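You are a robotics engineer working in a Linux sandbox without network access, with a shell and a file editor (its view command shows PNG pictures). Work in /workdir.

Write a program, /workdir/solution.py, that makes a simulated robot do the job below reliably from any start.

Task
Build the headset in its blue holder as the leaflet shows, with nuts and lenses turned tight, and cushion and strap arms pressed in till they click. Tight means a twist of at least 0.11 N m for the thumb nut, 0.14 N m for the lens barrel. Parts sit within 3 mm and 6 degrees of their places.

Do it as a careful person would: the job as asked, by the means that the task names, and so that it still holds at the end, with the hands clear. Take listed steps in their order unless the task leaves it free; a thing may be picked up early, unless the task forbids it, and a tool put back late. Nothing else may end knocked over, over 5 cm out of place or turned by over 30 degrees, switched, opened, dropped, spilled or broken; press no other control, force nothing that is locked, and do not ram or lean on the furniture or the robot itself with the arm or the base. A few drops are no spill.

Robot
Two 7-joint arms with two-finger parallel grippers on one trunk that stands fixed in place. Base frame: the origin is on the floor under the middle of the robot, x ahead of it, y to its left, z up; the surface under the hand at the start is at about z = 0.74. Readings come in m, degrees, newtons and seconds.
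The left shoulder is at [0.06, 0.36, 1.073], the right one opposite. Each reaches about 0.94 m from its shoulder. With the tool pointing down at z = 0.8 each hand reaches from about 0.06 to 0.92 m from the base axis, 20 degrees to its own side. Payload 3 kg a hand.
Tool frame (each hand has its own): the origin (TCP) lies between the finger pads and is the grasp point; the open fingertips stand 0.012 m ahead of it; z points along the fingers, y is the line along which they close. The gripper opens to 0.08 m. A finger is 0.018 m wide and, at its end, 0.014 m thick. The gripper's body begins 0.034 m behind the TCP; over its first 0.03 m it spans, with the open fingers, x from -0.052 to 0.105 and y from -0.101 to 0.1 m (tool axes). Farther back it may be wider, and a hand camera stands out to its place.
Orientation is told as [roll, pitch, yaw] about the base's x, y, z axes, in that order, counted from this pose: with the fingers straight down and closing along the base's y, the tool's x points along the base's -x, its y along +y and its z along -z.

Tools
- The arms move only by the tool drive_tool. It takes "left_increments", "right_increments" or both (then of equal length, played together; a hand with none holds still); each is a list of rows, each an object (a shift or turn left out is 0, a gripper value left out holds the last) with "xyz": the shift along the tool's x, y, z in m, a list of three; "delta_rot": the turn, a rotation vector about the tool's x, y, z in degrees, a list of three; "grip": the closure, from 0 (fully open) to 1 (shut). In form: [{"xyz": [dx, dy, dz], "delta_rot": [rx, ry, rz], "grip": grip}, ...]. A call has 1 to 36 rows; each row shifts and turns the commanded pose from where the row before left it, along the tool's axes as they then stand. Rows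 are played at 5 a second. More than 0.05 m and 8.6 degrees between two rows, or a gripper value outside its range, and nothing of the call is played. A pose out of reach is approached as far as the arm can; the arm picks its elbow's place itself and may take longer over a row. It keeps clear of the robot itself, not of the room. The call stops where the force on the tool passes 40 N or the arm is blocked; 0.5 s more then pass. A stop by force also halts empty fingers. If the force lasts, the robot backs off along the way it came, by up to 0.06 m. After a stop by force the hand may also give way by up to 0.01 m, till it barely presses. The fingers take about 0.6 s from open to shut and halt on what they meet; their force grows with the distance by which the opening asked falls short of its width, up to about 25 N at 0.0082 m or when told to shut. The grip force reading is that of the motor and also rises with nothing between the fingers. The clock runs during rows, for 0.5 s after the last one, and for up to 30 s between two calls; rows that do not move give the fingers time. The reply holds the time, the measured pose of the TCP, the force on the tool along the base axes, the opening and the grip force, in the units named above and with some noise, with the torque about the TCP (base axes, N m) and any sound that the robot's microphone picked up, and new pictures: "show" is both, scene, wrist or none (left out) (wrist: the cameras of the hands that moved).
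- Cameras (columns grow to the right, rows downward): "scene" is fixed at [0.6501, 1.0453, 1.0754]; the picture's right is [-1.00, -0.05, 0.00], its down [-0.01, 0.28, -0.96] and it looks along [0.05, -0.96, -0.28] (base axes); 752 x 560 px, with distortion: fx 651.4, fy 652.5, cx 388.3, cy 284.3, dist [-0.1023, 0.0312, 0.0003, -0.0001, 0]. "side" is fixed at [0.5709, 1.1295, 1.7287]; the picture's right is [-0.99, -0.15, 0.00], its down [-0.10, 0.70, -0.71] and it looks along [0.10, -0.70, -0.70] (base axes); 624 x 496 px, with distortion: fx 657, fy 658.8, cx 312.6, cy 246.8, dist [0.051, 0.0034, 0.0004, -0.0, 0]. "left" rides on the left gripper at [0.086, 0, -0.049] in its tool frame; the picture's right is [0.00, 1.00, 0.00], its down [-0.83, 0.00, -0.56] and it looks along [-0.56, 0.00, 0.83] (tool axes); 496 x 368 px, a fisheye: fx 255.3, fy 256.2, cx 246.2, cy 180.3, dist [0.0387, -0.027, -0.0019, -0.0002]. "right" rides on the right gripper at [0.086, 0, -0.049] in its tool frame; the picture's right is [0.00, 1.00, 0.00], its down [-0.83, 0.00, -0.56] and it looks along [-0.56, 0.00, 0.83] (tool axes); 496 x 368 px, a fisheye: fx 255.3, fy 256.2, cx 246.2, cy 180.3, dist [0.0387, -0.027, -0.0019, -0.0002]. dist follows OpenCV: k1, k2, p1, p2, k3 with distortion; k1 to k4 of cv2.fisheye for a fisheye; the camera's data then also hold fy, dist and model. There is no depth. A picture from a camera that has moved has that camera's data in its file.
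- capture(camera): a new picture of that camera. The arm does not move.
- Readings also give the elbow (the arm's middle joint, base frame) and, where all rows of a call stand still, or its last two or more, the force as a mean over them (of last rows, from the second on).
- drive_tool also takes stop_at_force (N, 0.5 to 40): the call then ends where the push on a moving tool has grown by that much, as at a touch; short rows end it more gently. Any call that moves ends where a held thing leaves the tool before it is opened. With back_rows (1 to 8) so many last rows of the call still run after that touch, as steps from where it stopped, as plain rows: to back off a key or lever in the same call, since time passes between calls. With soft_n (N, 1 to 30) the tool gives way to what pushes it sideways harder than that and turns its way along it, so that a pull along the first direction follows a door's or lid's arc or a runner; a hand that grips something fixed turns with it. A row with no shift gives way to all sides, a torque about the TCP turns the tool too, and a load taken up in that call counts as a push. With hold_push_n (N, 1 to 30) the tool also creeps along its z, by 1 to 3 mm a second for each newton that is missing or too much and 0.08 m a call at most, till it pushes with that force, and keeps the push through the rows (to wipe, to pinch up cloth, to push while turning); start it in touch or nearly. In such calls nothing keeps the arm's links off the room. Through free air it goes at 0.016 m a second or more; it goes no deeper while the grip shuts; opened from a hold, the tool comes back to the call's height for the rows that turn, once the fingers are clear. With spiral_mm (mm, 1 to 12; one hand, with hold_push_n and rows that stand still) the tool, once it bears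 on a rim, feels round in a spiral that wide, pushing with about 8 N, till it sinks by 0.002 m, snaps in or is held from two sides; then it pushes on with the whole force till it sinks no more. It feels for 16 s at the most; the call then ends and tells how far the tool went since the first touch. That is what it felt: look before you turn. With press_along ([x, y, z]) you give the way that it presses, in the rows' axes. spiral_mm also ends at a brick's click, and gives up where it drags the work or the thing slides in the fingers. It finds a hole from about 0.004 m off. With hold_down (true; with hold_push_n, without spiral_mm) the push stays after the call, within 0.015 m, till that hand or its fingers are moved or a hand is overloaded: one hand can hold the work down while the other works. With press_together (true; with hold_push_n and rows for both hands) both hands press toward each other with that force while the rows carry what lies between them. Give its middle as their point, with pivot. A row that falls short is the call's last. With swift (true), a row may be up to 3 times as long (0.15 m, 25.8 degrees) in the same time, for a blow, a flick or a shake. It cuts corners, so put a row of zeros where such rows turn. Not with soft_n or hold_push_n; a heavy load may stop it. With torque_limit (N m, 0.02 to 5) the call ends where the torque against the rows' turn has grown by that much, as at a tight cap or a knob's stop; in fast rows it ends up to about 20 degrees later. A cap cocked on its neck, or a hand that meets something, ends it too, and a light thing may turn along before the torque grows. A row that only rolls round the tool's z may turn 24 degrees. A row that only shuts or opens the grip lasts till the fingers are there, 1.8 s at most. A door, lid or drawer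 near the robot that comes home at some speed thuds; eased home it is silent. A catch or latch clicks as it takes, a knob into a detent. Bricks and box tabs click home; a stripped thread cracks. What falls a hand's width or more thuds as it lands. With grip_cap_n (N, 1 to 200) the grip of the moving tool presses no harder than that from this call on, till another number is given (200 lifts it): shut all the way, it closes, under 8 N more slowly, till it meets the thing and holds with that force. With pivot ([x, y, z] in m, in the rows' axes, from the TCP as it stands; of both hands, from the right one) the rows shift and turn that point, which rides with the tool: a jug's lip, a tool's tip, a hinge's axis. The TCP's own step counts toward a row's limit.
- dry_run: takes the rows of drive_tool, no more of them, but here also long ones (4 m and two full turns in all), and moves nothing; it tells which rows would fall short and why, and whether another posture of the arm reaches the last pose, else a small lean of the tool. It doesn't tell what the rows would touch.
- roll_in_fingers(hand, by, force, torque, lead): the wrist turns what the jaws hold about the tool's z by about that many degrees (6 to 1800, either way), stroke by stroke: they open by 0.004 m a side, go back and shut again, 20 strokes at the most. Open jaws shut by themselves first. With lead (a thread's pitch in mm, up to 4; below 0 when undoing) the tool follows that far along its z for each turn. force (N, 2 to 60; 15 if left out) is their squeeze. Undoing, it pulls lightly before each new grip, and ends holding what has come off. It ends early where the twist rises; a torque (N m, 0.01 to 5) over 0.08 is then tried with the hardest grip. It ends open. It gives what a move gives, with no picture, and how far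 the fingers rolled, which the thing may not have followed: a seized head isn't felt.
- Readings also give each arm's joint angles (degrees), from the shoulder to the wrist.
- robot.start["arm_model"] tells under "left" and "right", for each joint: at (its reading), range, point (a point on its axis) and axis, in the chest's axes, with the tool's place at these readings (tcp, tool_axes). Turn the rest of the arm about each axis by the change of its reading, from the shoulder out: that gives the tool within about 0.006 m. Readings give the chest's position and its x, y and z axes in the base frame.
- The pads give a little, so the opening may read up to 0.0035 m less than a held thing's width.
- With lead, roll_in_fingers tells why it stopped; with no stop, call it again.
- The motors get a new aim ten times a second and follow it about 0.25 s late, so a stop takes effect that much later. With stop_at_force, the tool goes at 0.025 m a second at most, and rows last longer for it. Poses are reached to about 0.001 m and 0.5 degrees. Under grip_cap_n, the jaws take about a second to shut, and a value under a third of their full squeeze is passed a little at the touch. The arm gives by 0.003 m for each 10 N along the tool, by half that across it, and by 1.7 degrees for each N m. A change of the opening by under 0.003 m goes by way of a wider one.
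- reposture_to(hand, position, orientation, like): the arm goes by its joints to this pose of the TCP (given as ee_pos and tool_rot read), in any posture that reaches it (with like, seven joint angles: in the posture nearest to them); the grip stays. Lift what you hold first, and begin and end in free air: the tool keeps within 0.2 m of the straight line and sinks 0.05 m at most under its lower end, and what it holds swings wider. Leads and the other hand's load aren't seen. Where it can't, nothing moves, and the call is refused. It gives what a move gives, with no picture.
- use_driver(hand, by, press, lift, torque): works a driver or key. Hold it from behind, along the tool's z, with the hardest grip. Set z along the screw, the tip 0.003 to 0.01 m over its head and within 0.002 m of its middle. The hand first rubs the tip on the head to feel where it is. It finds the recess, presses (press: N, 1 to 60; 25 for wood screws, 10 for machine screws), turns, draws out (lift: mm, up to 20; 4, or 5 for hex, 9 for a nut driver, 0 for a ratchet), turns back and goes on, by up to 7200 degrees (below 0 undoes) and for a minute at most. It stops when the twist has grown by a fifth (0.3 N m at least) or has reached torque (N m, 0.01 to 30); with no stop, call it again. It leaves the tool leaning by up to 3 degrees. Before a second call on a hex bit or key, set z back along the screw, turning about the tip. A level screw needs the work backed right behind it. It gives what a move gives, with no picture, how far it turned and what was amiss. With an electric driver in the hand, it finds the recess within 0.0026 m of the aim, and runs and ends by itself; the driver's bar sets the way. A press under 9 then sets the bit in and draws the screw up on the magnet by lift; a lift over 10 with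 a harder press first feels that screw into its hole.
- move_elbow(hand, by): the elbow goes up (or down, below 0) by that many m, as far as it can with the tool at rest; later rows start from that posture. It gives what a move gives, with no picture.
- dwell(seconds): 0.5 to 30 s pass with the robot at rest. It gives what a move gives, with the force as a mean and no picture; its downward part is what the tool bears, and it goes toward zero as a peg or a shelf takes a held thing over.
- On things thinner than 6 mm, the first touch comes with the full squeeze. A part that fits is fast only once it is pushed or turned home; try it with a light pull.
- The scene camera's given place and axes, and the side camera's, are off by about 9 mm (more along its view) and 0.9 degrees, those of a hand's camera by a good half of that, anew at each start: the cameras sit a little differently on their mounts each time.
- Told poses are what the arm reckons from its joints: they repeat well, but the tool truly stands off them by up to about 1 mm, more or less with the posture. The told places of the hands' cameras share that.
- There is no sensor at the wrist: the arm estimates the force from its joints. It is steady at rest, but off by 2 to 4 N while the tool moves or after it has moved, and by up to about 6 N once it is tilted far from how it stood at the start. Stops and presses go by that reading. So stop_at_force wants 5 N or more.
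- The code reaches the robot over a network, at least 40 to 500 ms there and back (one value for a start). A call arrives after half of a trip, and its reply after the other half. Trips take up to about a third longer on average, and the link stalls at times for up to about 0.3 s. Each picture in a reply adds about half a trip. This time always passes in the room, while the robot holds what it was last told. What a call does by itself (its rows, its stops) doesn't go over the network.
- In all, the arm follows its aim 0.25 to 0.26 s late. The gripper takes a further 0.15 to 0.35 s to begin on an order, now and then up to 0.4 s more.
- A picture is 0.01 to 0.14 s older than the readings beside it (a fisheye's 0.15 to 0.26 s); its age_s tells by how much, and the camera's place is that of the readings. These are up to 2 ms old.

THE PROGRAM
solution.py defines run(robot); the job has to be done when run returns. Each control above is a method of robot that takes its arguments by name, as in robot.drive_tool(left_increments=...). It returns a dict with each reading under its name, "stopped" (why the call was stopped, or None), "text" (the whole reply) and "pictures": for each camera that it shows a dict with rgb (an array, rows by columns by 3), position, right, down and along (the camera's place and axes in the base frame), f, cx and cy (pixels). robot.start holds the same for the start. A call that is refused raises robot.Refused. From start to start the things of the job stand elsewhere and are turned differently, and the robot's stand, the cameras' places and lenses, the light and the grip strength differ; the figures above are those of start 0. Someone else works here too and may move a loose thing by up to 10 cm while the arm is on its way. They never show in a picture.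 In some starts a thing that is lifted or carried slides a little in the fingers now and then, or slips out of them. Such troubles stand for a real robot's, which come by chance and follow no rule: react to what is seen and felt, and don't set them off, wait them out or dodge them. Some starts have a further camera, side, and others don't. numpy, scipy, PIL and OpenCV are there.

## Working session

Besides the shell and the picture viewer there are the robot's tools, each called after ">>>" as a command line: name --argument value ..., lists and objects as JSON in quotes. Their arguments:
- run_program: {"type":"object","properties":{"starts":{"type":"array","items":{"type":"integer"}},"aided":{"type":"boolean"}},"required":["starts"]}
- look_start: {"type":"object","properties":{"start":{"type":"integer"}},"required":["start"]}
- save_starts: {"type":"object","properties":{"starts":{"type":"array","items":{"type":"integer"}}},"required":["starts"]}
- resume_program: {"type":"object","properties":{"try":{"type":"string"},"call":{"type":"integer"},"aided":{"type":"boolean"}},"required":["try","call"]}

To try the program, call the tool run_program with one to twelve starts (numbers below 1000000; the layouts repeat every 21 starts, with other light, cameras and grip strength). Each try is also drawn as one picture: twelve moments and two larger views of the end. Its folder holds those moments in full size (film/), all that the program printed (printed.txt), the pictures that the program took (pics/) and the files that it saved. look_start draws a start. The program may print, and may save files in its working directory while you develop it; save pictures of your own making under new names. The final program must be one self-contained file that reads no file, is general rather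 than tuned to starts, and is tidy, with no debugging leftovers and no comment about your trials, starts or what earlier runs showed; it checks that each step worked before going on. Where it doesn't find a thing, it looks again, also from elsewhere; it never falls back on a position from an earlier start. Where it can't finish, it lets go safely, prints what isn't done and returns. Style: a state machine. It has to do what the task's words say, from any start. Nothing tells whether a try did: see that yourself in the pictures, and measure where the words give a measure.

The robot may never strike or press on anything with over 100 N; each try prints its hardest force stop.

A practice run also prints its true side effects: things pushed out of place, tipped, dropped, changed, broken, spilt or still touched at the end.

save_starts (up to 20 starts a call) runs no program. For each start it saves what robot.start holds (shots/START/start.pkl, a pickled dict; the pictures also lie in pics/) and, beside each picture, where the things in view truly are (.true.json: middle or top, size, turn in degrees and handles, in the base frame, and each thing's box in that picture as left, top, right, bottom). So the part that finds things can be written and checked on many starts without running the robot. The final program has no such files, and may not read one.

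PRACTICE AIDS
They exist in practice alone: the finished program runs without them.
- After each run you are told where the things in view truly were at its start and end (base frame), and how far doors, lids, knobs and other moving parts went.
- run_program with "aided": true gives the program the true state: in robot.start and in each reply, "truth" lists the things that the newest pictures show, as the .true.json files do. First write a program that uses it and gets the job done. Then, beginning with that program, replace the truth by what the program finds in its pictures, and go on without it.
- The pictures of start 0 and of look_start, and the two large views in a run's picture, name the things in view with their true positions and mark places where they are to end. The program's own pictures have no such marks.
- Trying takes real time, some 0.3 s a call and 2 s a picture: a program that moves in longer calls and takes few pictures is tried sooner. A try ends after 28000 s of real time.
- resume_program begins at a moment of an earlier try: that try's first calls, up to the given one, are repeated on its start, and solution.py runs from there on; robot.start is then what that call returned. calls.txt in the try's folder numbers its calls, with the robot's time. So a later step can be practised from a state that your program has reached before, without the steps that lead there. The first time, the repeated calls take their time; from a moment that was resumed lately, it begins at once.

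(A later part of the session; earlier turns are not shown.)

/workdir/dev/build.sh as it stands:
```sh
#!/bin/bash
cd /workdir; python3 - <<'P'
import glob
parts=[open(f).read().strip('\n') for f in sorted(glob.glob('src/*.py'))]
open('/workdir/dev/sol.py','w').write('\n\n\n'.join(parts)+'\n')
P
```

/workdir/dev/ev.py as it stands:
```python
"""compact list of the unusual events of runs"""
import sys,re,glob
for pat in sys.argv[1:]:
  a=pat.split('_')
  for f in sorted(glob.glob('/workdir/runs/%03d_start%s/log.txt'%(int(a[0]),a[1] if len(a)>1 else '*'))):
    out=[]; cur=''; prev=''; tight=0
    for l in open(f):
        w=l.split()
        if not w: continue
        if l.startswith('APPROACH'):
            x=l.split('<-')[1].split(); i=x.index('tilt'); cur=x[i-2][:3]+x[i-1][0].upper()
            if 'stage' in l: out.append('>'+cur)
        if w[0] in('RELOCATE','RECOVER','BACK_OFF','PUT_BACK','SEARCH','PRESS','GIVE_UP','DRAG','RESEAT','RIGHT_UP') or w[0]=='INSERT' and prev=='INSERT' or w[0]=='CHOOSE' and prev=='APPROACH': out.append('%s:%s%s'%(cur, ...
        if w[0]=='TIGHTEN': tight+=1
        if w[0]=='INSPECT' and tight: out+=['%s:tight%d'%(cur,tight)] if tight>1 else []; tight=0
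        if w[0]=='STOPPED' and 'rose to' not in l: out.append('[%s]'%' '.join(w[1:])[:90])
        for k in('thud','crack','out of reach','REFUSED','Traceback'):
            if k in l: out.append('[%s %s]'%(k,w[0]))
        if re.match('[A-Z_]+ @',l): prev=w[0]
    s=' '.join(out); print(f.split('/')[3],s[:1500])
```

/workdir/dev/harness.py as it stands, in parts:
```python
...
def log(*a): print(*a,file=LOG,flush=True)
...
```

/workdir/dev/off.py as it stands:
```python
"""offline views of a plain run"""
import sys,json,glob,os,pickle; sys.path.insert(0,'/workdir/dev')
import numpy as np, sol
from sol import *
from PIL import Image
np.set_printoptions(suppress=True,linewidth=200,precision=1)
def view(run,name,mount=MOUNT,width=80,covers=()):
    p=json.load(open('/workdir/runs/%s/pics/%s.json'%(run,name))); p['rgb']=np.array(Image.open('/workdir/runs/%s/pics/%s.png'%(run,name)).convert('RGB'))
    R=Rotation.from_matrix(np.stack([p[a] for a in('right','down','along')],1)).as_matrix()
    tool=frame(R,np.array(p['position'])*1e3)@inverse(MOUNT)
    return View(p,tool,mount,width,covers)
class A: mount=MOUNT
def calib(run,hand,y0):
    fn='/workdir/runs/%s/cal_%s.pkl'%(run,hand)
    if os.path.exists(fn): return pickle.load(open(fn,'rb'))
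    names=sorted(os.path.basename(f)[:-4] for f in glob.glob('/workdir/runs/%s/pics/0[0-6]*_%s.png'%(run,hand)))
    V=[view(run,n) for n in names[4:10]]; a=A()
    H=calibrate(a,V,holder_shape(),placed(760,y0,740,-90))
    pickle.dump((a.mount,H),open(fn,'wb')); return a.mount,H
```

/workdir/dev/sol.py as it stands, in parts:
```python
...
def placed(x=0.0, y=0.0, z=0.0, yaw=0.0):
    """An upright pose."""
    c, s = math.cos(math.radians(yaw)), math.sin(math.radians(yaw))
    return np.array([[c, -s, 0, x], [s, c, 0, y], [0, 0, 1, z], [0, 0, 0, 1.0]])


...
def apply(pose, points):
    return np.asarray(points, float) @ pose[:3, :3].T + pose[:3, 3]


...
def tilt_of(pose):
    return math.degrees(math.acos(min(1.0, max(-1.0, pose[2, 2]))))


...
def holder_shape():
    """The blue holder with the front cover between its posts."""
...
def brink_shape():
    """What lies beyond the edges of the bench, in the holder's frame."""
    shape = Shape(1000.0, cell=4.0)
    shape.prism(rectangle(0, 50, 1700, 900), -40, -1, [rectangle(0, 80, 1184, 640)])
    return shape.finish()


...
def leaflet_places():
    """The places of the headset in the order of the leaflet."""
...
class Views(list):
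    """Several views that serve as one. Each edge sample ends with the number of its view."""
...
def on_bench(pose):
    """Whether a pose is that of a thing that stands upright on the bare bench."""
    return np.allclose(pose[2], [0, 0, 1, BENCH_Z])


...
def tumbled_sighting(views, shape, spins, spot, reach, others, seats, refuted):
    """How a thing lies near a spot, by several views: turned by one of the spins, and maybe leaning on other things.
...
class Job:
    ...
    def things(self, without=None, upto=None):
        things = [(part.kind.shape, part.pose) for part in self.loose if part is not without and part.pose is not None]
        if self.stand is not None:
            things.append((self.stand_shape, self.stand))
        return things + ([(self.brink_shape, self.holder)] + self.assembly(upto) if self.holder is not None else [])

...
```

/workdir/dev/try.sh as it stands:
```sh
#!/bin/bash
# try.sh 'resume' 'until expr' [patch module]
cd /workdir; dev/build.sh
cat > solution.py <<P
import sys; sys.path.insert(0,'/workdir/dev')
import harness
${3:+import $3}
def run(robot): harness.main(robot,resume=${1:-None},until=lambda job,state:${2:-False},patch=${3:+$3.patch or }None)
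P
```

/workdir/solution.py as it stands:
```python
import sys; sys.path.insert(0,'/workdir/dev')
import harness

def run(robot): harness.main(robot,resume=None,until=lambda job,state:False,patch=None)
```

>>> run_program --starts '[112,114,115,116,117,118,119,120]'

```text
start 112: the program ran to its end; ended at 1010 s after 468 calls; force stops 0; side effects: none; picture: runs/066_start112/film.png
truly, at the start (base frame, m): main board middle [0.716, 0.272, 0.746], turned -86.0 degrees; flat battery middle [0.827, 0.195, 0.745], turned -45.0 degrees; cooling fan middle [0.609, 0.514, 0.745], turned 127.0 degrees; screen carrier middle [0.798, 0.368, 0.749], turned -87.0 degrees; visor housing middle [0.91, -0.32, 0.757], turned 26.0 degrees; camera module middle [0.671, 0.463, 0.748], turned -144.0 degrees; eye screen middle [0.632, 0.172, 0.745], turned 148.0 degrees; camera module middle [0.675, 0.423, 0.748], turned 161.0 degrees; eye screen middle [0.615, 0.434, 0.745], turned 21.0 degrees; thumb nut middle [0.705, -0.348, 0.748], turned 143.0 degrees; lens barrel middle [0.884, -0.035, 0.751], turned 168.0 degrees; strap arm middle [0.567, 0.165, 0.745], turned 89.0 degrees; thumb nut middle [0.872, -0.106, 0.748], turned 121.0 degrees; lens barrel middle [0.582, -0.439, 0.751], turned -134.0 degrees; strap arm middle [0.615, 0.054, 0.745], turned -87.0 degrees; face cushion middle [0.636, -0.192, 0.767], turned -65.0 degrees
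truly, at the end (base frame, m): main board middle [0.766, 0.051, 0.762], turned -90.0 degrees; flat battery middle [0.765, 0.09, 0.763], turned -89.0 degrees; cooling fan middle [0.766, 0.011, 0.763], turned 90.0 degrees; screen carrier middle [0.766, 0.051, 0.767], turned -90.0 degrees; visor housing middle [0.76, 0.05, 0.779], turned -89.0 degrees; camera module middle [0.726, 0.004, 0.76], turned -180.0 degrees; eye screen middle [0.766, 0.083, 0.778], turned 90.0 degrees; camera module middle [0.726, 0.097, 0.76], turned -89.0 degrees; eye screen middle [0.767, 0.019, 0.778], turned 1.0 degrees; thumb nut middle [0.759, 0.123, 0.796], turned -35.0 degrees; lens barrel middle [0.767, 0.082, 0.797], turned 50.0 degrees; strap arm middle [0.759, 0.149, 0.833], turned -90.0 degrees; thumb nut middle [0.761, -0.023, 0.796], turned 159.0 degrees; lens barrel middle [0.768, 0.018, 0.797], turned 92.0 degrees; strap arm middle [0.762, -0.05, 0.833], turned 91.0 degrees; face cushion middle [0.76, 0.05, 0.818], turned -89.0 degrees
The headset is built.
done ['right strap arm'] calls 468 real 839

start 114: the program ran to its end; ended at 1102 s after 437 calls; force stops 0; side effects: none; picture: runs/066_start114/film.png
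truly, at the start (base frame, m): main board middle [0.663, 0.23, 0.746], turned 89.0 degrees; flat battery middle [0.725, 0.433, 0.745], turned 58.0 degrees; cooling fan middle [0.577, 0.225, 0.745], turned 89.0 degrees; screen carrier middle [0.825, 0.311, 0.749], turned 27.0 degrees; visor housing middle [0.845, -0.216, 0.757], turned 108.0 degrees; camera module middle [0.547, 0.486, 0.748], turned -65.0 degrees; eye screen middle [0.889, 0.198, 0.745], turned 179.0 degrees; camera module middle [0.762, 0.181, 0.748], turned 114.0 degrees; eye screen middle [0.619, 0.422, 0.745], turned -89.0 degrees; thumb nut middle [0.683, -0.058, 0.748], turned -117.0 degrees; lens barrel middle [0.586, -0.391, 0.751], turned 94.0 degrees; strap arm middle [0.599, 0.049, 0.745], turned 92.0 degrees; thumb nut middle [0.551, -0.066, 0.748], turned 37.0 degrees; lens barrel middle [0.582, -0.213, 0.751], turned 151.0 degrees; strap arm middle [0.654, 0.047, 0.745], turned -94.0 degrees; face cushion middle [0.682, -0.233, 0.767], turned -90.0 degrees
truly, at the end (base frame, m): main board middle [0.766, 0.051, 0.762], turned -90.0 degrees; flat battery middle [0.767, 0.09, 0.763], turned 90.0 degrees; cooling fan middle [0.767, 0.012, 0.763], turned 90.0 degrees; screen carrier middle [0.766, 0.051, 0.767], turned -90.0 degrees; visor housing middle [0.76, 0.049, 0.779], turned -89.0 degrees; camera module middle [0.726, 0.096, 0.76], turned 89.0 degrees; eye screen middle [0.768, 0.019, 0.778], turned 90.0 degrees; camera module middle [0.727, 0.003, 0.76], turned 1.0 degrees; eye screen middle [0.768, 0.083, 0.778], turned -180.0 degrees; thumb nut middle [0.761, -0.023, 0.796], turned -106.0 degrees; lens barrel middle [0.768, 0.017, 0.797], turned -31.0 degrees; strap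 arm middle [0.759, 0.149, 0.833], turned -90.0 degrees; thumb nut middle [0.76, 0.123, 0.796], turned -91.0 degrees; lens barrel middle [0.767, 0.081, 0.797], turned 30.0 degrees; strap arm middle [0.761, -0.05, 0.833], turned 89.0 degrees; face cushion middle [0.76, 0.049, 0.818], turned -89.0 degrees
The headset is built.
done ['right strap arm'] calls 437 real 931

start 115: the program ran to its end; ended at 1031 s after 442 calls; force stops 0; side effects: none; picture: runs/066_start115/film.png
truly, at the start (base frame, m): main board middle [0.778, 0.155, 0.746], turned 80.0 degrees; flat battery middle [0.57, 0.149, 0.745], turned -77.0 degrees; cooling fan middle [0.652, 0.271, 0.745], turned 164.0 degrees; screen carrier middle [0.879, 0.314, 0.749], turned 171.0 degrees; visor housing middle [0.907, -0.366, 0.757], turned 173.0 degrees; camera module middle [0.548, -0.02, 0.748], turned -125.0 degrees; eye screen middle [0.716, 0.44, 0.745], turned -128.0 degrees; camera module middle [0.73, 0.313, 0.748], turned -27.0 degrees; eye screen middle [0.57, 0.238, 0.745], turned 80.0 degrees; thumb nut middle [0.722, -0.213, 0.748], turned 5.0 degrees; lens barrel middle [0.82, -0.246, 0.751], turned -72.0 degrees; strap arm middle [0.588, -0.079, 0.745], turned 90.0 degrees; thumb nut middle [0.536, -0.3, 0.748], turned 86.0 degrees; lens barrel middle [0.623, -0.288, 0.751], turned -63.0 degrees; strap arm middle [0.64, -0.025, 0.745], turned -88.0 degrees; face cushion middle [0.657, -0.439, 0.767], turned 45.0 degrees
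truly, at the end (base frame, m): main board middle [0.766, -0.049, 0.762], turned -90.0 degrees; flat battery middle [0.766, -0.009, 0.763], turned -90.0 degrees; cooling fan middle [0.767, -0.087, 0.763], turned 0.0 degrees; screen carrier middle [0.766, -0.049, 0.767], turned -90.0 degrees; visor housing middle [0.761, -0.049, 0.779], turned -90.0 degrees; camera module middle [0.727, -0.003, 0.76], turned 91.0 degrees; eye screen middle [0.767, -0.08, 0.778], turned 90.0 degrees; camera module middle [0.727, -0.097, 0.76], turned -90.0 degrees; eye screen middle [0.767, -0.016, 0.778], turned 90.0 degrees; thumb nut middle [0.761, 0.023, 0.796], turned -123.0 degrees; lens barrel middle [0.768, -0.081, 0.797], turned -85.0 degrees; strap arm middle [0.761, -0.148, 0.833], turned 90.0 degrees; thumb nut middle [0.761, -0.123, 0.796], turned 136.0 degrees; lens barrel middle [0.768, -0.017, 0.797], turned -2.0 degrees; strap arm middle [0.761, 0.051, 0.833], turned -90.0 degrees; face cushion middle [0.761, -0.049, 0.818], turned -90.0 degrees
The headset is built.
done ['right strap arm'] calls 442 real 914

start 116: the program ran to its end; ended at 966 s after 423 calls; force stops 0; side effects: none; picture: runs/066_start116/film.png
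truly, at the start (base frame, m): main board middle [0.623, 0.303, 0.746], turned 178.0 degrees; flat battery middle [0.682, 0.196, 0.745], turned 105.0 degrees; cooling fan middle [0.594, 0.439, 0.745], turned 83.0 degrees; screen carrier middle [0.874, 0.374, 0.749], turned -176.0 degrees; visor housing middle [0.858, -0.378, 0.757], turned 2.0 degrees; camera module middle [0.78, 0.288, 0.748], turned 65.0 degrees; eye screen middle [0.748, 0.462, 0.745], turned 90.0 degrees; camera module middle [0.522, 0.099, 0.748], turned -64.0 degrees; eye screen middle [0.577, 0.173, 0.745], turned 86.0 degrees; thumb nut middle [0.872, -0.061, 0.748], turned -94.0 degrees; lens barrel middle [0.565, -0.257, 0.751], turned -163.0 degrees; strap arm middle [0.577, 0.026, 0.745], turned 105.0 degrees; thumb nut middle [0.653, -0.444, 0.748], turned 13.0 degrees; lens barrel middle [0.619, -0.526, 0.751], turned 81.0 degrees; strap arm middle [0.646, 0.09, 0.745], turned -88.0 degrees; face cushion middle [0.745, -0.232, 0.767], turned 164.0 degrees
truly, at the end (base frame, m): main board middle [0.766, 0.001, 0.762], turned -89.0 degrees; flat battery middle [0.766, 0.039, 0.763], turned 91.0 degrees; cooling fan middle [0.767, -0.038, 0.763], turned -89.0 degrees; screen carrier middle [0.767, 0.001, 0.767], turned -89.0 degrees; visor housing middle [0.76, 0.0, 0.779], turned -89.0 degrees; camera module middle [0.726, 0.047, 0.76], turned 1.0 degrees; eye screen middle [0.768, 0.032, 0.778], turned 1.0 degrees; camera module middle [0.727, -0.047, 0.76], turned -89.0 degrees; eye screen middle [0.768, -0.031, 0.778], turned -179.0 degrees; thumb nut middle [0.759, 0.073, 0.796], turned 134.0 degrees; lens barrel middle [0.767, 0.032, 0.797], turned 79.0 degrees; strap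 arm middle [0.759, 0.1, 0.833], turned -90.0 degrees; thumb nut middle [0.761, -0.073, 0.796], turned 75.0 degrees; lens barrel middle [0.768, -0.032, 0.797], turned 129.0 degrees; strap arm middle [0.762, -0.099, 0.833], turned 91.0 degrees; face cushion middle [0.76, 0.0, 0.818], turned -89.0 degrees
The headset is built.
done ['right strap arm'] calls 423 real 842

start 117: the program ran to its end; ended at 917 s after 414 calls; force stops 0; side effects: none; picture: runs/066_start117/film.png
truly, at the start (base frame, m): main board middle [0.721, 0.134, 0.746], turned -9.0 degrees; flat battery middle [0.586, 0.087, 0.745], turned 148.0 degrees; cooling fan middle [0.658, 0.273, 0.745], turned -168.0 degrees; screen carrier middle [0.89, 0.281, 0.749], turned 27.0 degrees; visor housing middle [0.932, -0.402, 0.757], turned 7.0 degrees; camera module middle [0.863, 0.042, 0.748], turned -126.0 degrees; eye screen middle [0.749, 0.352, 0.745], turned -73.0 degrees; camera module middle [0.574, 0.265, 0.748], turned 15.0 degrees; eye screen middle [0.565, 0.374, 0.745], turned -13.0 degrees; thumb nut middle [0.603, -0.17, 0.748], turned -142.0 degrees; lens barrel middle [0.604, -0.395, 0.751], turned 156.0 degrees; strap arm middle [0.556, -0.022, 0.745], turned 91.0 degrees; thumb nut middle [0.544, -0.323, 0.748], turned -1.0 degrees; lens barrel middle [0.629, -0.527, 0.751], turned 105.0 degrees; strap arm middle [0.662, -0.042, 0.745], turned -107.0 degrees; face cushion middle [0.741, -0.271, 0.767], turned -95.0 degrees
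truly, at the end (base frame, m): main board middle [0.766, -0.05, 0.762], turned -89.0 degrees; flat battery middle [0.765, -0.011, 0.763], turned 92.0 degrees; cooling fan middle [0.768, -0.089, 0.763], turned -179.0 degrees; screen carrier middle [0.766, -0.05, 0.767], turned -89.0 degrees; visor housing middle [0.76, -0.05, 0.779], turned -89.0 degrees; camera module middle [0.728, -0.098, 0.76], turned -88.0 degrees; eye screen middle [0.768, -0.081, 0.778], turned -179.0 degrees; camera module middle [0.726, -0.004, 0.76], turned -90.0 degrees; eye screen middle [0.767, -0.018, 0.778], turned -89.0 degrees; thumb nut middle [0.759, 0.023, 0.796], turned 86.0 degrees; lens barrel middle [0.766, -0.018, 0.797], turned -143.0 degrees; strap arm middle [0.758, 0.049, 0.833], turned -90.0 degrees; thumb nut middle [0.761, -0.123, 0.796], turned -4.0 degrees; lens barrel middle [0.767, -0.082, 0.797], turned 152.0 degrees; strap arm middle [0.761, -0.15, 0.833], turned 91.0 degrees; face cushion middle [0.76, -0.05, 0.818], turned -89.0 degrees
The headset is built.
done ['right strap arm'] calls 414 real 792

start 118: the program ran to its end; ended at 1015 s after 442 calls; force stops 0; side effects: none; picture: runs/066_start118/film.png
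truly, at the start (base frame, m): main board middle [0.771, 0.353, 0.746], turned -82.0 degrees; flat battery middle [0.647, 0.173, 0.745], turned -153.0 degrees; cooling fan middle [0.673, 0.426, 0.745], turned 166.0 degrees; screen carrier middle [0.878, 0.303, 0.749], turned 98.0 degrees; visor housing middle [0.896, -0.307, 0.757], turned 162.0 degrees; camera module middle [0.627, 0.366, 0.748], turned 172.0 degrees; eye screen middle [0.591, 0.248, 0.745], turned 74.0 degrees; camera module middle [0.557, 0.415, 0.748], turned 101.0 degrees; eye screen middle [0.682, 0.247, 0.745], turned -60.0 degrees; thumb nut middle [0.588, -0.138, 0.748], turned 87.0 degrees; lens barrel middle [0.576, -0.07, 0.751], turned 46.0 degrees; strap arm middle [0.562, 0.065, 0.745], turned 97.0 degrees; thumb nut middle [0.589, -0.407, 0.748], turned 169.0 degrees; lens barrel middle [0.54, -0.236, 0.751], turned 139.0 degrees; strap arm middle [0.667, -0.057, 0.745], turned -104.0 degrees; face cushion middle [0.687, -0.237, 0.767], turned 79.0 degrees
truly, at the end (base frame, m): main board middle [0.766, 0.05, 0.762], turned -89.0 degrees; flat battery middle [0.766, 0.089, 0.763], turned -89.0 degrees; cooling fan middle [0.768, 0.01, 0.763], turned 1.0 degrees; screen carrier middle [0.766, 0.05, 0.767], turned -89.0 degrees; visor housing middle [0.76, 0.05, 0.779], turned -89.0 degrees; camera module middle [0.726, 0.097, 0.76], turned 1.0 degrees; eye screen middle [0.768, 0.017, 0.778], turned 1.0 degrees; camera module middle [0.727, 0.002, 0.76], turned -89.0 degrees; eye screen middle [0.767, 0.081, 0.778], turned -89.0 degrees; thumb nut middle [0.759, 0.123, 0.796], turned -50.0 degrees; lens barrel middle [0.767, 0.082, 0.797], turned -72.0 degrees; strap arm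 middle [0.758, 0.149, 0.833], turned -89.0 degrees; thumb nut middle [0.761, -0.023, 0.796], turned -160.0 degrees; lens barrel middle [0.768, 0.018, 0.797], turned 6.0 degrees; strap arm middle [0.762, -0.05, 0.833], turned 92.0 degrees; face cushion middle [0.76, 0.05, 0.818], turned -89.0 degrees
The headset is built.
done ['right strap arm'] calls 442 real 884

start 119: the program ran to its end; ended at 875 s after 402 calls; force stops 0; side effects: none; picture: runs/066_start119/film.png
truly, at the start (base frame, m): main board middle [0.787, 0.157, 0.746], turned -68.0 degrees; flat battery middle [0.622, 0.179, 0.745], turned -20.0 degrees; cooling fan middle [0.556, 0.304, 0.745], turned -65.0 degrees; screen carrier middle [0.782, 0.368, 0.749], turned 39.0 degrees; visor housing middle [0.871, -0.331, 0.757], turned -90.0 degrees; camera module middle [0.88, 0.133, 0.748], turned -131.0 degrees; eye screen middle [0.661, 0.259, 0.745], turned 87.0 degrees; camera module middle [0.555, -0.089, 0.748], turned -178.0 degrees; eye screen middle [0.62, 0.382, 0.745], turned 58.0 degrees; thumb nut middle [0.57, -0.304, 0.748], turned 2.0 degrees; lens barrel middle [0.601, -0.18, 0.751], turned 152.0 degrees; strap arm middle [0.585, -0.002, 0.745], turned 109.0 degrees; thumb nut middle [0.543, -0.513, 0.748], turned -31.0 degrees; lens barrel middle [0.712, -0.221, 0.751], turned -27.0 degrees; strap arm middle [0.663, -0.005, 0.745], turned -86.0 degrees; face cushion middle [0.656, -0.397, 0.767], turned -98.0 degrees
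truly, at the end (base frame, m): main board middle [0.766, -0.049, 0.762], turned -89.0 degrees; flat battery middle [0.766, -0.01, 0.763], turned 91.0 degrees; cooling fan middle [0.767, -0.088, 0.763], turned -179.0 degrees; screen carrier middle [0.766, -0.049, 0.767], turned -89.0 degrees; visor housing middle [0.761, -0.049, 0.779], turned -89.0 degrees; camera module middle [0.727, -0.097, 0.76], turned -89.0 degrees; eye screen middle [0.767, -0.018, 0.778], turned -179.0 degrees; camera module middle [0.726, -0.003, 0.76], turned 91.0 degrees; eye screen middle [0.768, -0.081, 0.778], turned -89.0 degrees; thumb nut middle [0.759, 0.023, 0.796], turned -116.0 degrees; lens barrel middle [0.767, -0.017, 0.797], turned -147.0 degrees; strap arm middle [0.762, -0.149, 0.833], turned 91.0 degrees; thumb nut middle [0.761, -0.123, 0.796], turned 38.0 degrees; lens barrel middle [0.768, -0.081, 0.797], turned -9.0 degrees; strap arm middle [0.759, 0.05, 0.833], turned -89.0 degrees; face cushion middle [0.761, -0.049, 0.818], turned -89.0 degrees
The headset is built.
done ['right strap arm'] calls 402 real 797

start 120: the program ran to its end; ended at 869 s after 391 calls; force stops 0; side effects: none; picture: runs/066_start120/film.png
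truly, at the start (base frame, m): main board middle [0.768, 0.327, 0.746], turned -81.0 degrees; flat battery middle [0.626, 0.501, 0.745], turned -169.0 degrees; cooling fan middle [0.895, 0.107, 0.745], turned 162.0 degrees; screen carrier middle [0.876, 0.29, 0.749], turned 81.0 degrees; visor housing middle [0.849, -0.24, 0.757], turned -91.0 degrees; camera module middle [0.624, 0.249, 0.748], turned -20.0 degrees; eye screen middle [0.608, 0.164, 0.745], turned 166.0 degrees; camera module middle [0.543, 0.2, 0.748], turned 97.0 degrees; eye screen middle [0.688, 0.418, 0.745], turned -91.0 degrees; thumb nut middle [0.537, -0.408, 0.748], turned -71.0 degrees; lens barrel middle [0.603, -0.137, 0.751], turned -102.0 degrees; strap arm middle [0.589, -0.016, 0.745], turned 76.0 degrees; thumb nut middle [0.578, -0.281, 0.748], turned -177.0 degrees; lens barrel middle [0.661, -0.058, 0.751], turned 106.0 degrees; strap arm middle [0.673, 0.049, 0.745], turned -99.0 degrees; face cushion middle [0.71, -0.29, 0.767], turned -104.0 degrees
truly, at the end (base frame, m): main board middle [0.766, 0.051, 0.762], turned -90.0 degrees; flat battery middle [0.766, 0.09, 0.763], turned 90.0 degrees; cooling fan middle [0.766, 0.012, 0.763], turned 90.0 degrees; screen carrier middle [0.766, 0.051, 0.767], turned -90.0 degrees; visor housing middle [0.76, 0.051, 0.779], turned -90.0 degrees; camera module middle [0.726, 0.003, 0.76], turned -180.0 degrees; eye screen middle [0.767, 0.019, 0.778], turned -90.0 degrees; eye screen middle [0.767, 0.082, 0.778], turned 180.0 degrees; thumb nut middle [0.759, -0.022, 0.796], turned -34.0 degrees; lens barrel middle [0.767, 0.083, 0.797], turned 139.0 degrees; strap arm middle [0.76, 0.151, 0.833], turned -90.0 degrees; thumb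 nut middle [0.759, 0.124, 0.796], turned 40.0 degrees; lens barrel middle [0.767, 0.019, 0.797], turned -28.0 degrees; strap arm middle [0.76, -0.048, 0.833], turned 90.0 degrees; face cushion middle [0.76, 0.051, 0.818], turned -90.0 degrees
The headset is built.
done ['right strap arm'] calls 391 real 789
```

```bash
cd /workdir; python3 dev/ev.py 66 | sed 's/\[stopped in row[^]]*\]/[slip]/g' | cut -c1-260; grep -n "TUMBLED\|^RECOVER\|^RELOC\|^APPROACH.*strap\|STOPPED" runs/066_start112/log.txt | cut -c1-200; grep -c -i "thud" runs/066_start*/log.txt; grep -h -o -i "[^|]*thud[^|]*" runs/06[046]_start*/log.txt | cut -c1-250 | head
```

```text
066_start112 >barR >armR >batL carL:relocate@173 >carL >houR >nutR >nutR >barR
066_start114 >armR [slip] boaL:recover@88 >boaL >houR >barR
066_start115 >armR modL:relocate@53 >fanL >carL >scrL >houR >nutR nutR:tight2 cusR:press@395
066_start116 >nutR >carL >barR cusR:press@352 >armL >armL
066_start117 >armR >fanL >scrL >houR [slip] nutR:relocate@280 >armL
066_start118 >carL carL:relocate@129 >carL carL:relocate@133 >carL >houR cusR:choose@353 cusR:press@373 >armL >armL
066_start119 >armL >modL >scrL >nutR cusR:press@356
066_start120 >armL >carL >nutR
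50:APPROACH @53 left camera module <- strap arm right tilt 0 stage cost 1.2 open 38.5 [613.8 53.7 740.0 -86.4 0.0]
260:RELOCATE @173
501:      STOPPED the twist at the wrist rose to the torque asked for
566:      STOPPED the twist at the wrist rose to the torque asked for
603:      STOPPED the twist at the wrist rose to the torque asked for
661:      STOPPED the twist at the wrist rose to the torque asked for
704:APPROACH @429 left strap arm <- strap arm left tilt 45 final cost 0.7 open 38.5 [565.1 164.4 740.0 89.6 0.0]
741:APPROACH @447 right strap arm <- strap arm right tilt 45 final cost 0.6 open 38.5 [610.0 10.4 740.0 120.1 0.0]
runs/066_start112/log.txt:0
runs/066_start114/log.txt:0
runs/066_start115/log.txt:0
runs/066_start116/log.txt:0
runs/066_start117/log.txt:0
runs/066_start118/log.txt:0
runs/066_start119/log.txt:0
runs/066_start120/log.txt:0
```

```bash
cd /workdir; sed -n 400,418p runs/065_start112/calls.txt; sed -n 704,722p runs/066_start112/log.txt | cut -c1-170; ls runs/066_start112/ck | sort -n | tail -14 | tr '\n' ' '; cat dev/p8.py | head -20
```

```text
400 889.5 s drive_tool
401 890.9 s drive_tool
402 892.2 s drive_tool
403 892.2 s capture
404 899.3 s drive_tool
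405 899.3 s capture
406 900.6 s drive_tool
407 902.5 s drive_tool
408 903.9 s drive_tool
409 903.9 s capture
410 908.1 s drive_tool
411 909.2 s drive_tool
412 913.2 s drive_tool
413 913.2 s capture
414 917.6 s drive_tool
415 917.7 s capture
416 924.9 s drive_tool
417 924.9 s capture
418 949.2 s drive_tool
APPROACH @429 left strap arm <- strap arm left tilt 45 final cost 0.7 open 38.5 [565.1 164.4 740.0 89.6 0.0]
  #430 942s L 23r  [565.2 206.0 801.8] [0.0 44.9 89.3] w38.5 F [1.8 -0.1 -1.3] Tz 0.00 q[-7 29 15 127 66 42 37] 
     fit p431 strap arm sup 0.56 n131 [-0.25 -1.64 -0.10 0.00 0.00 -0.39]
     fit p431 strap arm sup 0.55 n131 [-0.25 -1.66 -0.09 0.00 0.00 -0.40]
PICK @431
  #432 943s L 3r  [567.3 206.2 778.6] [0.0 44.9 89.3] w38.5 F [1.7 1.5 -0.7] Tz -0.03 q[-7 33 15 125 67 40 35] 
  #433 945s L 7r saf=8.0 [567.8 206.3 757.3] [0.0 44.9 89.3] w38.5 F [0.6 1.9 0.1] Tz -0.08 q[-7 36 15 124 68 39 33] 
  #434 946s L 2r  [567.7 206.3 757.2] [0.0 44.9 89.3] w24.3 F [1.0 2.0 -0.1] Tz -0.12 q[-7 36 15 124 68 39 33] 
     fit p435 strap arm sup 0.45 n108 [-0.16 -0.54 -0.02 0.00 -0.00 -0.13]
CARRY @435
  #436 953s L 30r  [667.7 161.9 930.3] pg[-0.09 -90.82 56.55 0.13 -0.20 0.08] w24.0 F [1.6 1.5 -1.5] Tz -0.26 q[-22 30 35 112 43 44 -113] 
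     fit p437 strap arm sup 0.36 n107 [0.11 0.14 0.13 0.07 -0.37 0.02]
     fit p437 strap arm sup 0.42 n107 [0.15 0.09 0.01 0.12 -1.01 0.04]
     fit p437 strap arm sup 0.43 n107 [1.43 0.01 0.84 0.15 0.11 0.04]
     fit p437 visor housing sup 0.39 n646 [0.92 0.25 -0.01 -0.00 0.02 -0.09]
  #438 955s L 7r  [759.0 161.7 951.7] pg[0.04 0.12 77.92 0.25 -0.11 -0.29] w24.0 F [1.4 1.2 -0.6] Tz -0.04 q[-16 41 30 89 32 53 -102] 
  #439 958s L 10r saf=12.0 [758.9 161.3 908.2] pg[0.44 0.09 34.42 0.32 -0.11 -0.22] w24.0 F [1.0 2.1 -0.3] Tz -0.04 q[-15 45 29 89 32 50 -105] 
INSERT @439
     fit p440 strap arm sup 0.43 n107 [-0.04 0.08 -0.08 -0.09 0.28 0.02]
427.pkl 429.pkl 431.pkl 435.pkl 439.pkl 443.pkl 445.pkl 447.pkl 450.pkl 454.pkl 458.pkl 462.pkl 464.pkl 466.pkl """practice only: lets go of the load at a random moment of the carry"""
from sol import *
import os,re,traceback,json
def patch(job,log):
    s=int(re.search(r'start(\d+)',os.getcwd()+' start0').group(1)); cfg=json.load(open('/workdir/dev/drops.json')); log('cwd',os.getcwd())
    first,each,seed=cfg.get(str(s),cfg['*']); rng=np.random.default_rng(s*100+seed); drops=collections.Counter(); raw=Arm.follow
    def follow(arm,poses,grips=None,**o):
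        st=[x.name for x in traceback.extract_stack()]
        if job.held is not None and not o and 'carry' in st and st[-2]=='travel' and job.places.index(job.place)>=first and drops[job.place.name]<each:
            big=job.part.kind.shape.radius>50; second=big and len(poses)<12 and distance(arm.pose,job.over_seat(job.part.kind.hover+30))<100
            if not big or second or rng.random()<.7:
                drops[job.place.name]+=1; job.tries.clear(); i=int(rng.integers(max(1,int(cfg.get('from',0)*len(poses))),len(poses)))
                log('DROP',job.part.kind.name,'row',i,'of',len(poses),'at',(inverse(job.holder)@poses[i]@job.held)[:3,3].round())
                arm.loaded=False; raw(arm,poses[:i+4],{i:arm.width+7}); arm.loaded=True; arm.drive([{'grip':1.0},STILL]); return None
        return raw(arm,poses,grips,**o)
    Arm.follow=follow
```

```bash
cd /workdir; cat > dev/p10.py <<'E'
"""practice only: goes on after a slip; the first close look is made to mistake the strap for a flat one"""
import sol
from sol import *
def patch(job,log):
    raw=job.carry; n=[0]
    def carry():
        n[0]+=1
        return job.recover if n[0]==1 else raw()
    job.carry=carry
    ts=sol.tumbled_sighting
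    def both(views,shape,spins,spot,reach,others,seats,refuted):
        if reach<130:
            for sp in spins[:2]: ts(views,shape,(sp,),spot,reach,others,seats,[])
            log('     refuted',len(refuted))
        return ts(views,shape,spins,spot,reach,others,seats,refuted)
    sol.tumbled_sighting=both
E
dev/try.sh "('066_start112',435)" False p10; cat solution.py
```

```text
import sys; sys.path.insert(0,'/workdir/dev')
import harness
import p10
def run(robot): harness.main(robot,resume=('066_start112',435),until=lambda job,state:False,patch=p10.patch or None)
```

>>> resume_program --try "065_start112" --call 410

```text
start 112: the program ran to its end; ended at 1129 s after 76 calls; force stops 0; side effects: none; picture: runs/067_start112/film.png
truly, at the start (base frame, m): main board middle [0.716, 0.272, 0.746], turned -86.0 degrees; flat battery middle [0.827, 0.195, 0.745], turned -45.0 degrees; cooling fan middle [0.609, 0.514, 0.745], turned 127.0 degrees; screen carrier middle [0.798, 0.368, 0.749], turned -87.0 degrees; visor housing middle [0.91, -0.32, 0.757], turned 26.0 degrees; camera module middle [0.671, 0.463, 0.748], turned -144.0 degrees; eye screen middle [0.632, 0.172, 0.745], turned 148.0 degrees; camera module middle [0.675, 0.423, 0.748], turned 161.0 degrees; eye screen middle [0.615, 0.434, 0.745], turned 21.0 degrees; thumb nut middle [0.705, -0.348, 0.748], turned 143.0 degrees; lens barrel middle [0.884, -0.035, 0.751], turned 168.0 degrees; strap arm middle [0.567, 0.165, 0.745], turned 89.0 degrees; thumb nut middle [0.872, -0.106, 0.748], turned 121.0 degrees; lens barrel middle [0.582, -0.439, 0.751], turned -134.0 degrees; strap arm middle [0.615, 0.054, 0.745], turned -87.0 degrees; face cushion middle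 [0.636, -0.192, 0.767], turned -65.0 degrees
truly, at the end (base frame, m): main board middle [0.765, 0.05, 0.762], turned -90.0 degrees; flat battery middle [0.766, 0.088, 0.763], turned -90.0 degrees; cooling fan middle [0.765, 0.01, 0.763], turned 0.0 degrees; screen carrier middle [0.766, 0.05, 0.767], turned -90.0 degrees; visor housing middle [0.76, 0.05, 0.779], turned -90.0 degrees; camera module middle [0.725, 0.003, 0.76], turned -180.0 degrees; eye screen middle [0.767, 0.081, 0.778], turned 90.0 degrees; camera module middle [0.726, 0.097, 0.76], turned 91.0 degrees; eye screen middle [0.766, 0.018, 0.778], turned -90.0 degrees; thumb nut middle [0.759, 0.123, 0.796], turned -17.0 degrees; lens barrel middle [0.767, 0.082, 0.797], turned 49.0 degrees; strap arm middle [0.759, 0.149, 0.833], turned -90.0 degrees; thumb nut middle [0.76, -0.023, 0.796], turned 154.0 degrees; lens barrel middle [0.767, 0.018, 0.797], turned 91.0 degrees; strap arm middle [0.76, -0.05, 0.833], turned 90.0 degrees; face cushion middle [0.76, 0.05, 0.818], turned -90.0 degrees
The headset is built.
done ['right strap arm'] calls 511 real 165
```

```bash
cd /workdir; grep -v "^  #" runs/067_start112/log.txt | cut -c1-170 | head -70
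```

```text
resumed ('066_start112', 435) carry
CARRY @435
RECOVER @435
LOCATE @436
     TUMBLED [438, 440, 442] strap arm merit 0.28 FAR [590.6 136.1 752.1] yaw 77 tilt 90
EXAMINE @442
     TUMBLED [444, 446, 448] strap arm merit 0.21 NEAR [589.4 135.7 745.4] yaw 77 tilt 0 flat
     TUMBLED [444, 446, 448] strap arm merit 0.23 NEAR [591.1 135.7 752.1] yaw 77 tilt 90
     refuted 0
     TUMBLED [444, 446, 448] strap arm merit 0.23 NEAR [591.1 135.7 752.1] yaw 77 tilt 90
CHOOSE @448
APPROACH @448 left strap arm <- strap arm right tilt 90 stage cost 0.3 open 24.8 [585.9 137.3 752.1 76.9 90.0]
     fit p451 strap arm sup 0.54 n130 [-0.17 -0.28 0.33 -0.01 0.33 -0.01]
     fit p451 strap arm sup 0.64 n130 [0.72 -2.66 0.17 0.21 0.49 0.63]
PICK @451
     fit p455 strap arm sup 0.65 n81 [0.51 0.62 0.18 -0.34 -0.26 0.04]
SET_DOWN @455
     TUMBLED [464, 466, 468] strap arm merit 0.37 NEAR [579.2 168.2 745.4] yaw 91 tilt 0 flat
     TUMBLED [464, 466, 468] strap arm merit 0.19 NEAR [577.8 168.6 752.1] yaw 92 tilt 90
     refuted 0
     TUMBLED [464, 466, 468] strap arm merit 0.37 NEAR [579.2 168.2 745.4] yaw 91 tilt 0 flat
CHOOSE @468
APPROACH @468 left strap arm <- strap arm left tilt 45 final cost 0.8 open 38.5 [579.2 168.6 740.0 91.1 0.0]
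     fit p471 strap arm sup 0.49 n131 [-0.70 -1.40 -0.08 0.00 0.00 -0.06]
     fit p471 strap arm sup 0.48 n131 [-0.73 -1.44 -0.05 -0.00 -0.00 -0.09]
PICK @471
     fit p475 strap arm sup 0.43 n107 [-0.22 -0.12 -0.02 -0.00 0.00 -0.30]
CARRY @475
     fit p477 strap arm sup 0.37 n107 [-0.02 0.15 0.10 0.12 -0.13 0.01]
     fit p477 strap arm sup 0.42 n108 [0.10 -0.00 -0.07 0.21 -1.40 -0.01]
     fit p477 strap arm sup 0.43 n107 [0.94 -0.06 0.42 0.25 -0.73 -0.04]
     fit p477 visor housing sup 0.40 n645 [0.94 0.19 -0.07 -0.00 0.03 -0.41]
INSERT @479
     fit p480 strap arm sup 0.38 n108 [0.09 0.12 -0.02 -0.10 -0.11 0.01]
     fit p480 strap arm sup 0.44 n107 [0.47 0.11 -0.01 -0.07 -1.79 0.04]
     fit p480 strap arm sup 0.45 n110 [1.48 0.08 0.54 -0.10 -0.59 0.04]
     fit p480 visor housing sup 0.37 n271 [-0.38 0.28 -0.20 -0.00 -0.01 -0.26]
     fit p486 strap arm sup 0.58 n90 [-0.03 0.02 0.22 0.03 -0.14 0.00]
     fit p486 strap arm sup 0.65 n90 [0.15 0.00 0.17 0.06 -1.04 0.08]
     fit p486 strap arm sup 0.67 n90 [0.51 -0.00 0.28 0.08 -0.74 0.07]
     fit p486 visor housing sup 0.26 n163 [-0.00 0.01 -0.06 -0.00 -0.00 0.13]
CLICK @486
INSPECT @488
     fit p490 visor housing sup 0.30 n261 [0.27 -0.33 -0.03 0.00 -0.01 0.01]
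     fit p490 strap arm sup 0.56 n112 [0.97 -0.09 -0.16 -0.00 0.02 -0.14]
     fit p490 strap arm sup 0.62 n122 [0.51 -0.08 -1.47 -0.15 -2.05 -0.10]
CHOOSE @490
APPROACH @490 right strap arm <- strap arm right tilt 45 final cost 0.6 open 38.5 [610.0 10.4 740.0 120.1 0.0]
     fit p493 strap arm sup 0.65 n131 [-0.97 0.33 -0.13 -0.00 -0.00 -0.02]
     fit p493 strap arm sup 0.65 n131 [-0.97 0.33 -0.12 -0.00 -0.00 -0.02]
PICK @493
     fit p497 strap arm sup 0.53 n96 [0.97 0.74 -0.05 -0.00 -0.01 -0.16]
CARRY @497
     fit p499 strap arm sup 0.48 n96 [0.01 0.03 -0.04 0.06 -0.04 0.01]
     fit p499 strap arm sup 0.48 n95 [0.41 0.04 -1.91 0.10 -1.69 0.05]
     fit p499 strap arm sup 0.50 n95 [1.73 -0.01 -0.47 0.10 0.47 0.03]
     fit p499 visor housing sup 0.35 n655 [0.78 0.50 -0.23 0.00 0.00 0.23]
INSERT @501
     fit p502 strap arm sup 0.38 n93 [-0.01 -0.07 -0.03 0.04 -0.03 -0.01]
     fit p502 strap arm sup 0.40 n94 [-0.09 -0.04 -1.72 0.04 -0.33 -0.00]
     fit p502 strap arm sup 0.36 n96 [1.56 -0.24 2.01 0.08 7.01 -0.10]
     fit p502 visor housing sup 0.42 n235 [0.63 0.16 -0.07 0.00 0.01 0.05]
     fit p505 strap arm sup 0.62 n73 [-0.01 0.05 -0.02 -0.03 -0.05 0.01]
     fit p505 strap arm sup 0.60 n74 [0.48 0.05 -0.40 -0.01 -0.43 0.02]
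     fit p505 strap arm sup 0.54 n97 [1.70 -0.03 -0.14 0.11 1.04 -0.00]
     fit p505 visor housing sup 0.35 n135 [0.36 0.17 -0.31 0.01 0.02 0.13]
CLICK @505
INSPECT @507
     fit p509 visor housing sup 0.40 n214 [-0.07 0.11 0.22 0.00 0.01 0.00]
     fit p509 strap arm sup 0.46 n112 [1.84 0.01 -0.42 0.01 -0.09 0.09]
```

```bash
cd /workdir; cat > dev/p10.py <<'E'
"""practice only: goes on after a slip; edge fits of a strap on its edge are marked down so that flat wins narrowly"""
import sol
from sol import *
def patch(job,log):
    raw=job.carry; n=[0]
    def carry():
        n[0]+=1
        return job.recover if n[0]==1 else raw()
    job.carry=carry
    al=sol.align
    def biased(view,things,*a,**k):
        r=al(view,things,*a,**k)
        if isinstance(view,Views) and tilt_of(things[0][1])>30: r=r._replace(support=r.support*.9)
        return r
    sol.align=biased
E
dev/try.sh "('066_start112',435)" False p10
```

```text
(no output)
```

>>> resume_program --try "065_start112" --call 410

```text
start 112: the program ran to its end; ended at 1049 s after 52 calls; force stops 0; side effects: none; picture: runs/068_start112/film.png
truly, at the start (base frame, m): main board middle [0.716, 0.272, 0.746], turned -86.0 degrees; flat battery middle [0.827, 0.195, 0.745], turned -45.0 degrees; cooling fan middle [0.609, 0.514, 0.745], turned 127.0 degrees; screen carrier middle [0.798, 0.368, 0.749], turned -87.0 degrees; visor housing middle [0.91, -0.32, 0.757], turned 26.0 degrees; camera module middle [0.671, 0.463, 0.748], turned -144.0 degrees; eye screen middle [0.632, 0.172, 0.745], turned 148.0 degrees; camera module middle [0.675, 0.423, 0.748], turned 161.0 degrees; eye screen middle [0.615, 0.434, 0.745], turned 21.0 degrees; thumb nut middle [0.705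, -0.348, 0.748], turned 143.0 degrees; lens barrel middle [0.884, -0.035, 0.751], turned 168.0 degrees; strap arm middle [0.567, 0.165, 0.745], turned 89.0 degrees; thumb nut middle [0.872, -0.106, 0.748], turned 121.0 degrees; lens barrel middle [0.582, -0.439, 0.751], turned -134.0 degrees; strap arm middle [0.615, 0.054, 0.745], turned -87.0 degrees; face cushion middle [0.636, -0.192, 0.767], turned -65.0 degrees
truly, at the end (base frame, m): visor housing middle [0.76, 0.05, 0.779], turned -90.0 degrees; thumb nut middle [0.76, 0.124, 0.796], turned -17.0 degrees; lens barrel middle [0.767, 0.082, 0.797], turned 49.0 degrees; strap arm middle [0.76, 0.15, 0.833], turned -90.0 degrees; thumb nut middle [0.76, -0.022, 0.796], turned 154.0 degrees; lens barrel middle [0.767, 0.018, 0.797], turned 91.0 degrees; strap arm middle [0.76, -0.049, 0.833], turned 90.0 degrees; face cushion middle [0.76, 0.05, 0.818], turned -90.0 degrees
The headset is built.
done ['right strap arm'] calls 487 real 103
```

```bash
cd /workdir; grep -v "^  #\|fit p" runs/068_start112/log.txt | cut -c1-170 | head -60
```

```text
resumed ('066_start112', 435) carry
CARRY @435
RECOVER @435
LOCATE @436
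     TUMBLED [438, 440, 442] strap arm merit 0.42 FAR [602.5 109.0 745.4] yaw -147 tilt 0 flat
EXAMINE @442
     TUMBLED [444, 446, 448] strap arm merit 0.39 NEAR [603.0 107.8 745.4] yaw -147 tilt 0 flat
CHOOSE @448
APPROACH @448 left strap arm <- strap arm left tilt 45 final cost 0.7 open 38.5 [602.7 107.6 740.0 -146.8 0.0]
PICK @450
CARRY @454
INSERT @458
CLICK @462
INSPECT @464
CHOOSE @466
APPROACH @466 right strap arm <- strap arm right tilt 45 final cost 0.6 open 38.5 [610.0 10.4 740.0 120.1 0.0]
PICK @469
CARRY @473
INSERT @477
CLICK @481
INSPECT @483
CHOOSE @485
FINISH @485
The headset is built.
```

>>> resume_program --try "065_start112" --call 411

```text
start 112: the program ran to its end; ended at 1112 s after 71 calls; force stops 0; side effects: none; picture: runs/069_start112/film.png
truly, at the start (base frame, m): main board middle [0.716, 0.272, 0.746], turned -86.0 degrees; flat battery middle [0.827, 0.195, 0.745], turned -45.0 degrees; cooling fan middle [0.609, 0.514, 0.745], turned 127.0 degrees; screen carrier middle [0.798, 0.368, 0.749], turned -87.0 degrees; visor housing middle [0.91, -0.32, 0.757], turned 26.0 degrees; camera module middle [0.671, 0.463, 0.748], turned -144.0 degrees; eye screen middle [0.632, 0.172, 0.745], turned 148.0 degrees; camera module middle [0.675, 0.423, 0.748], turned 161.0 degrees; eye screen middle [0.615, 0.434, 0.745], turned 21.0 degrees; thumb nut middle [0.705, -0.348, 0.748], turned 143.0 degrees; lens barrel middle [0.884, -0.035, 0.751], turned 168.0 degrees; strap arm middle [0.567, 0.165, 0.745], turned 89.0 degrees; thumb nut middle [0.872, -0.106, 0.748], turned 121.0 degrees; lens barrel middle [0.582, -0.439, 0.751], turned -134.0 degrees; strap arm middle [0.615, 0.054, 0.745], turned -87.0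 degrees; face cushion middle [0.636, -0.192, 0.767], turned -65.0 degrees
truly, at the end (base frame, m): visor housing middle [0.76, 0.049, 0.779], turned -90.0 degrees; thumb nut middle [0.76, 0.123, 0.796], turned -17.0 degrees; lens barrel middle [0.767, 0.081, 0.797], turned 49.0 degrees; strap arm middle [0.76, 0.149, 0.833], turned -90.0 degrees; thumb nut middle [0.76, -0.023, 0.796], turned 154.0 degrees; lens barrel middle [0.767, 0.017, 0.797], turned 91.0 degrees; strap arm middle [0.76, -0.05, 0.833], turned 90.0 degrees; face cushion middle [0.76, 0.049, 0.818], turned -90.0 degrees
The headset is built.
done ['right strap arm'] calls 506 real 144
```

```bash
cd /workdir; grep -v "^  #\|fit p" runs/069_start112/log.txt | cut -c1-170 | head -60
```

```text
resumed ('066_start112', 435) carry
CARRY @435
RECOVER @435
LOCATE @436
     TUMBLED [438, 440, 442] strap arm merit 0.34 FAR [604.3 73.6 750.9] yaw -111 tilt 9
EXAMINE @442
     TUMBLED [444, 446, 448] strap arm merit 0.45 NEAR [604.6 73.7 751.8] yaw -112 tilt 10
CHOOSE @448
APPROACH @448 left strap arm <- strap arm left tilt 0 stage cost 0.6 open 38.5 [603.8 72.8 746.5 -112.0 10.2]
PICK @450
SET_DOWN @454
     TUMBLED [462, 464, 466] strap arm merit 0.41 NEAR [609.0 168.4 745.4] yaw 60 tilt 0 flat
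CHOOSE @466
APPROACH @466 left strap arm <- strap arm left tilt 45 final cost 0.6 open 38.5 [609.2 168.7 740.0 60.1 0.0]
PICK @469
CARRY @473
INSERT @477
CLICK @481
INSPECT @483
CHOOSE @485
APPROACH @485 right strap arm <- strap arm right tilt 45 final cost 0.6 open 38.5 [610.0 10.4 740.0 120.1 0.0]
PICK @488
CARRY @492
INSERT @496
CLICK @500
INSPECT @502
CHOOSE @504
FINISH @504
The headset is built.
```

```bash
cd /workdir; cat > dev/t30.py <<'E'
from off import *
run='065_start112'; M,H=calib(run,'left',50)
P=leaflet_places(); K=P[-1].kind; sh=K.shape
asm=[(holder_shape(),H)]+[(p.kind.shape,H@p.seat) for p in P[:-2]]
others=[(sh,placed(610,10.4,740,120)),(brink_shape(),H)]+asm
al=sol.align
def biased(view,things,*a,**k):
    r=al(view,things,*a,**k)
    return r._replace(support=r.support*.87) if tilt_of(things[0][1])>30 else r
sol.align=biased
for sets in ((('466_left','468_left','470_left'),('484_left','486_left','488_left'),('502_left','504_left','507_left')),):
  refuted=[]
  for names in sets:
    V=Views(view(run,n,M,80,asm[:1]) for n in names)
    m,p=tumbled_sighting(V,sh,K.spins,np.array([590.6,136.1,752]),51,others,[H@q.seat for q in P[-2:]],refuted)
    print(names[0],len(refuted),'%.3f'%m,apply(p,sh.middle),'tilt %.0f'%tilt_of(p),on_bench(p),flush=True)
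    if tilt_of(p)<60: refuted.append(p)
E
cd dev; python3 t30.py
```

```text
466_left 0 0.215 [589.5 135.9 745.4] tilt 0 True
484_left 1 0.208 [591.1 135.6 752.1] tilt 90 False
502_left 1 0.219 [590.9 135.7 752.1] tilt 90 False
```

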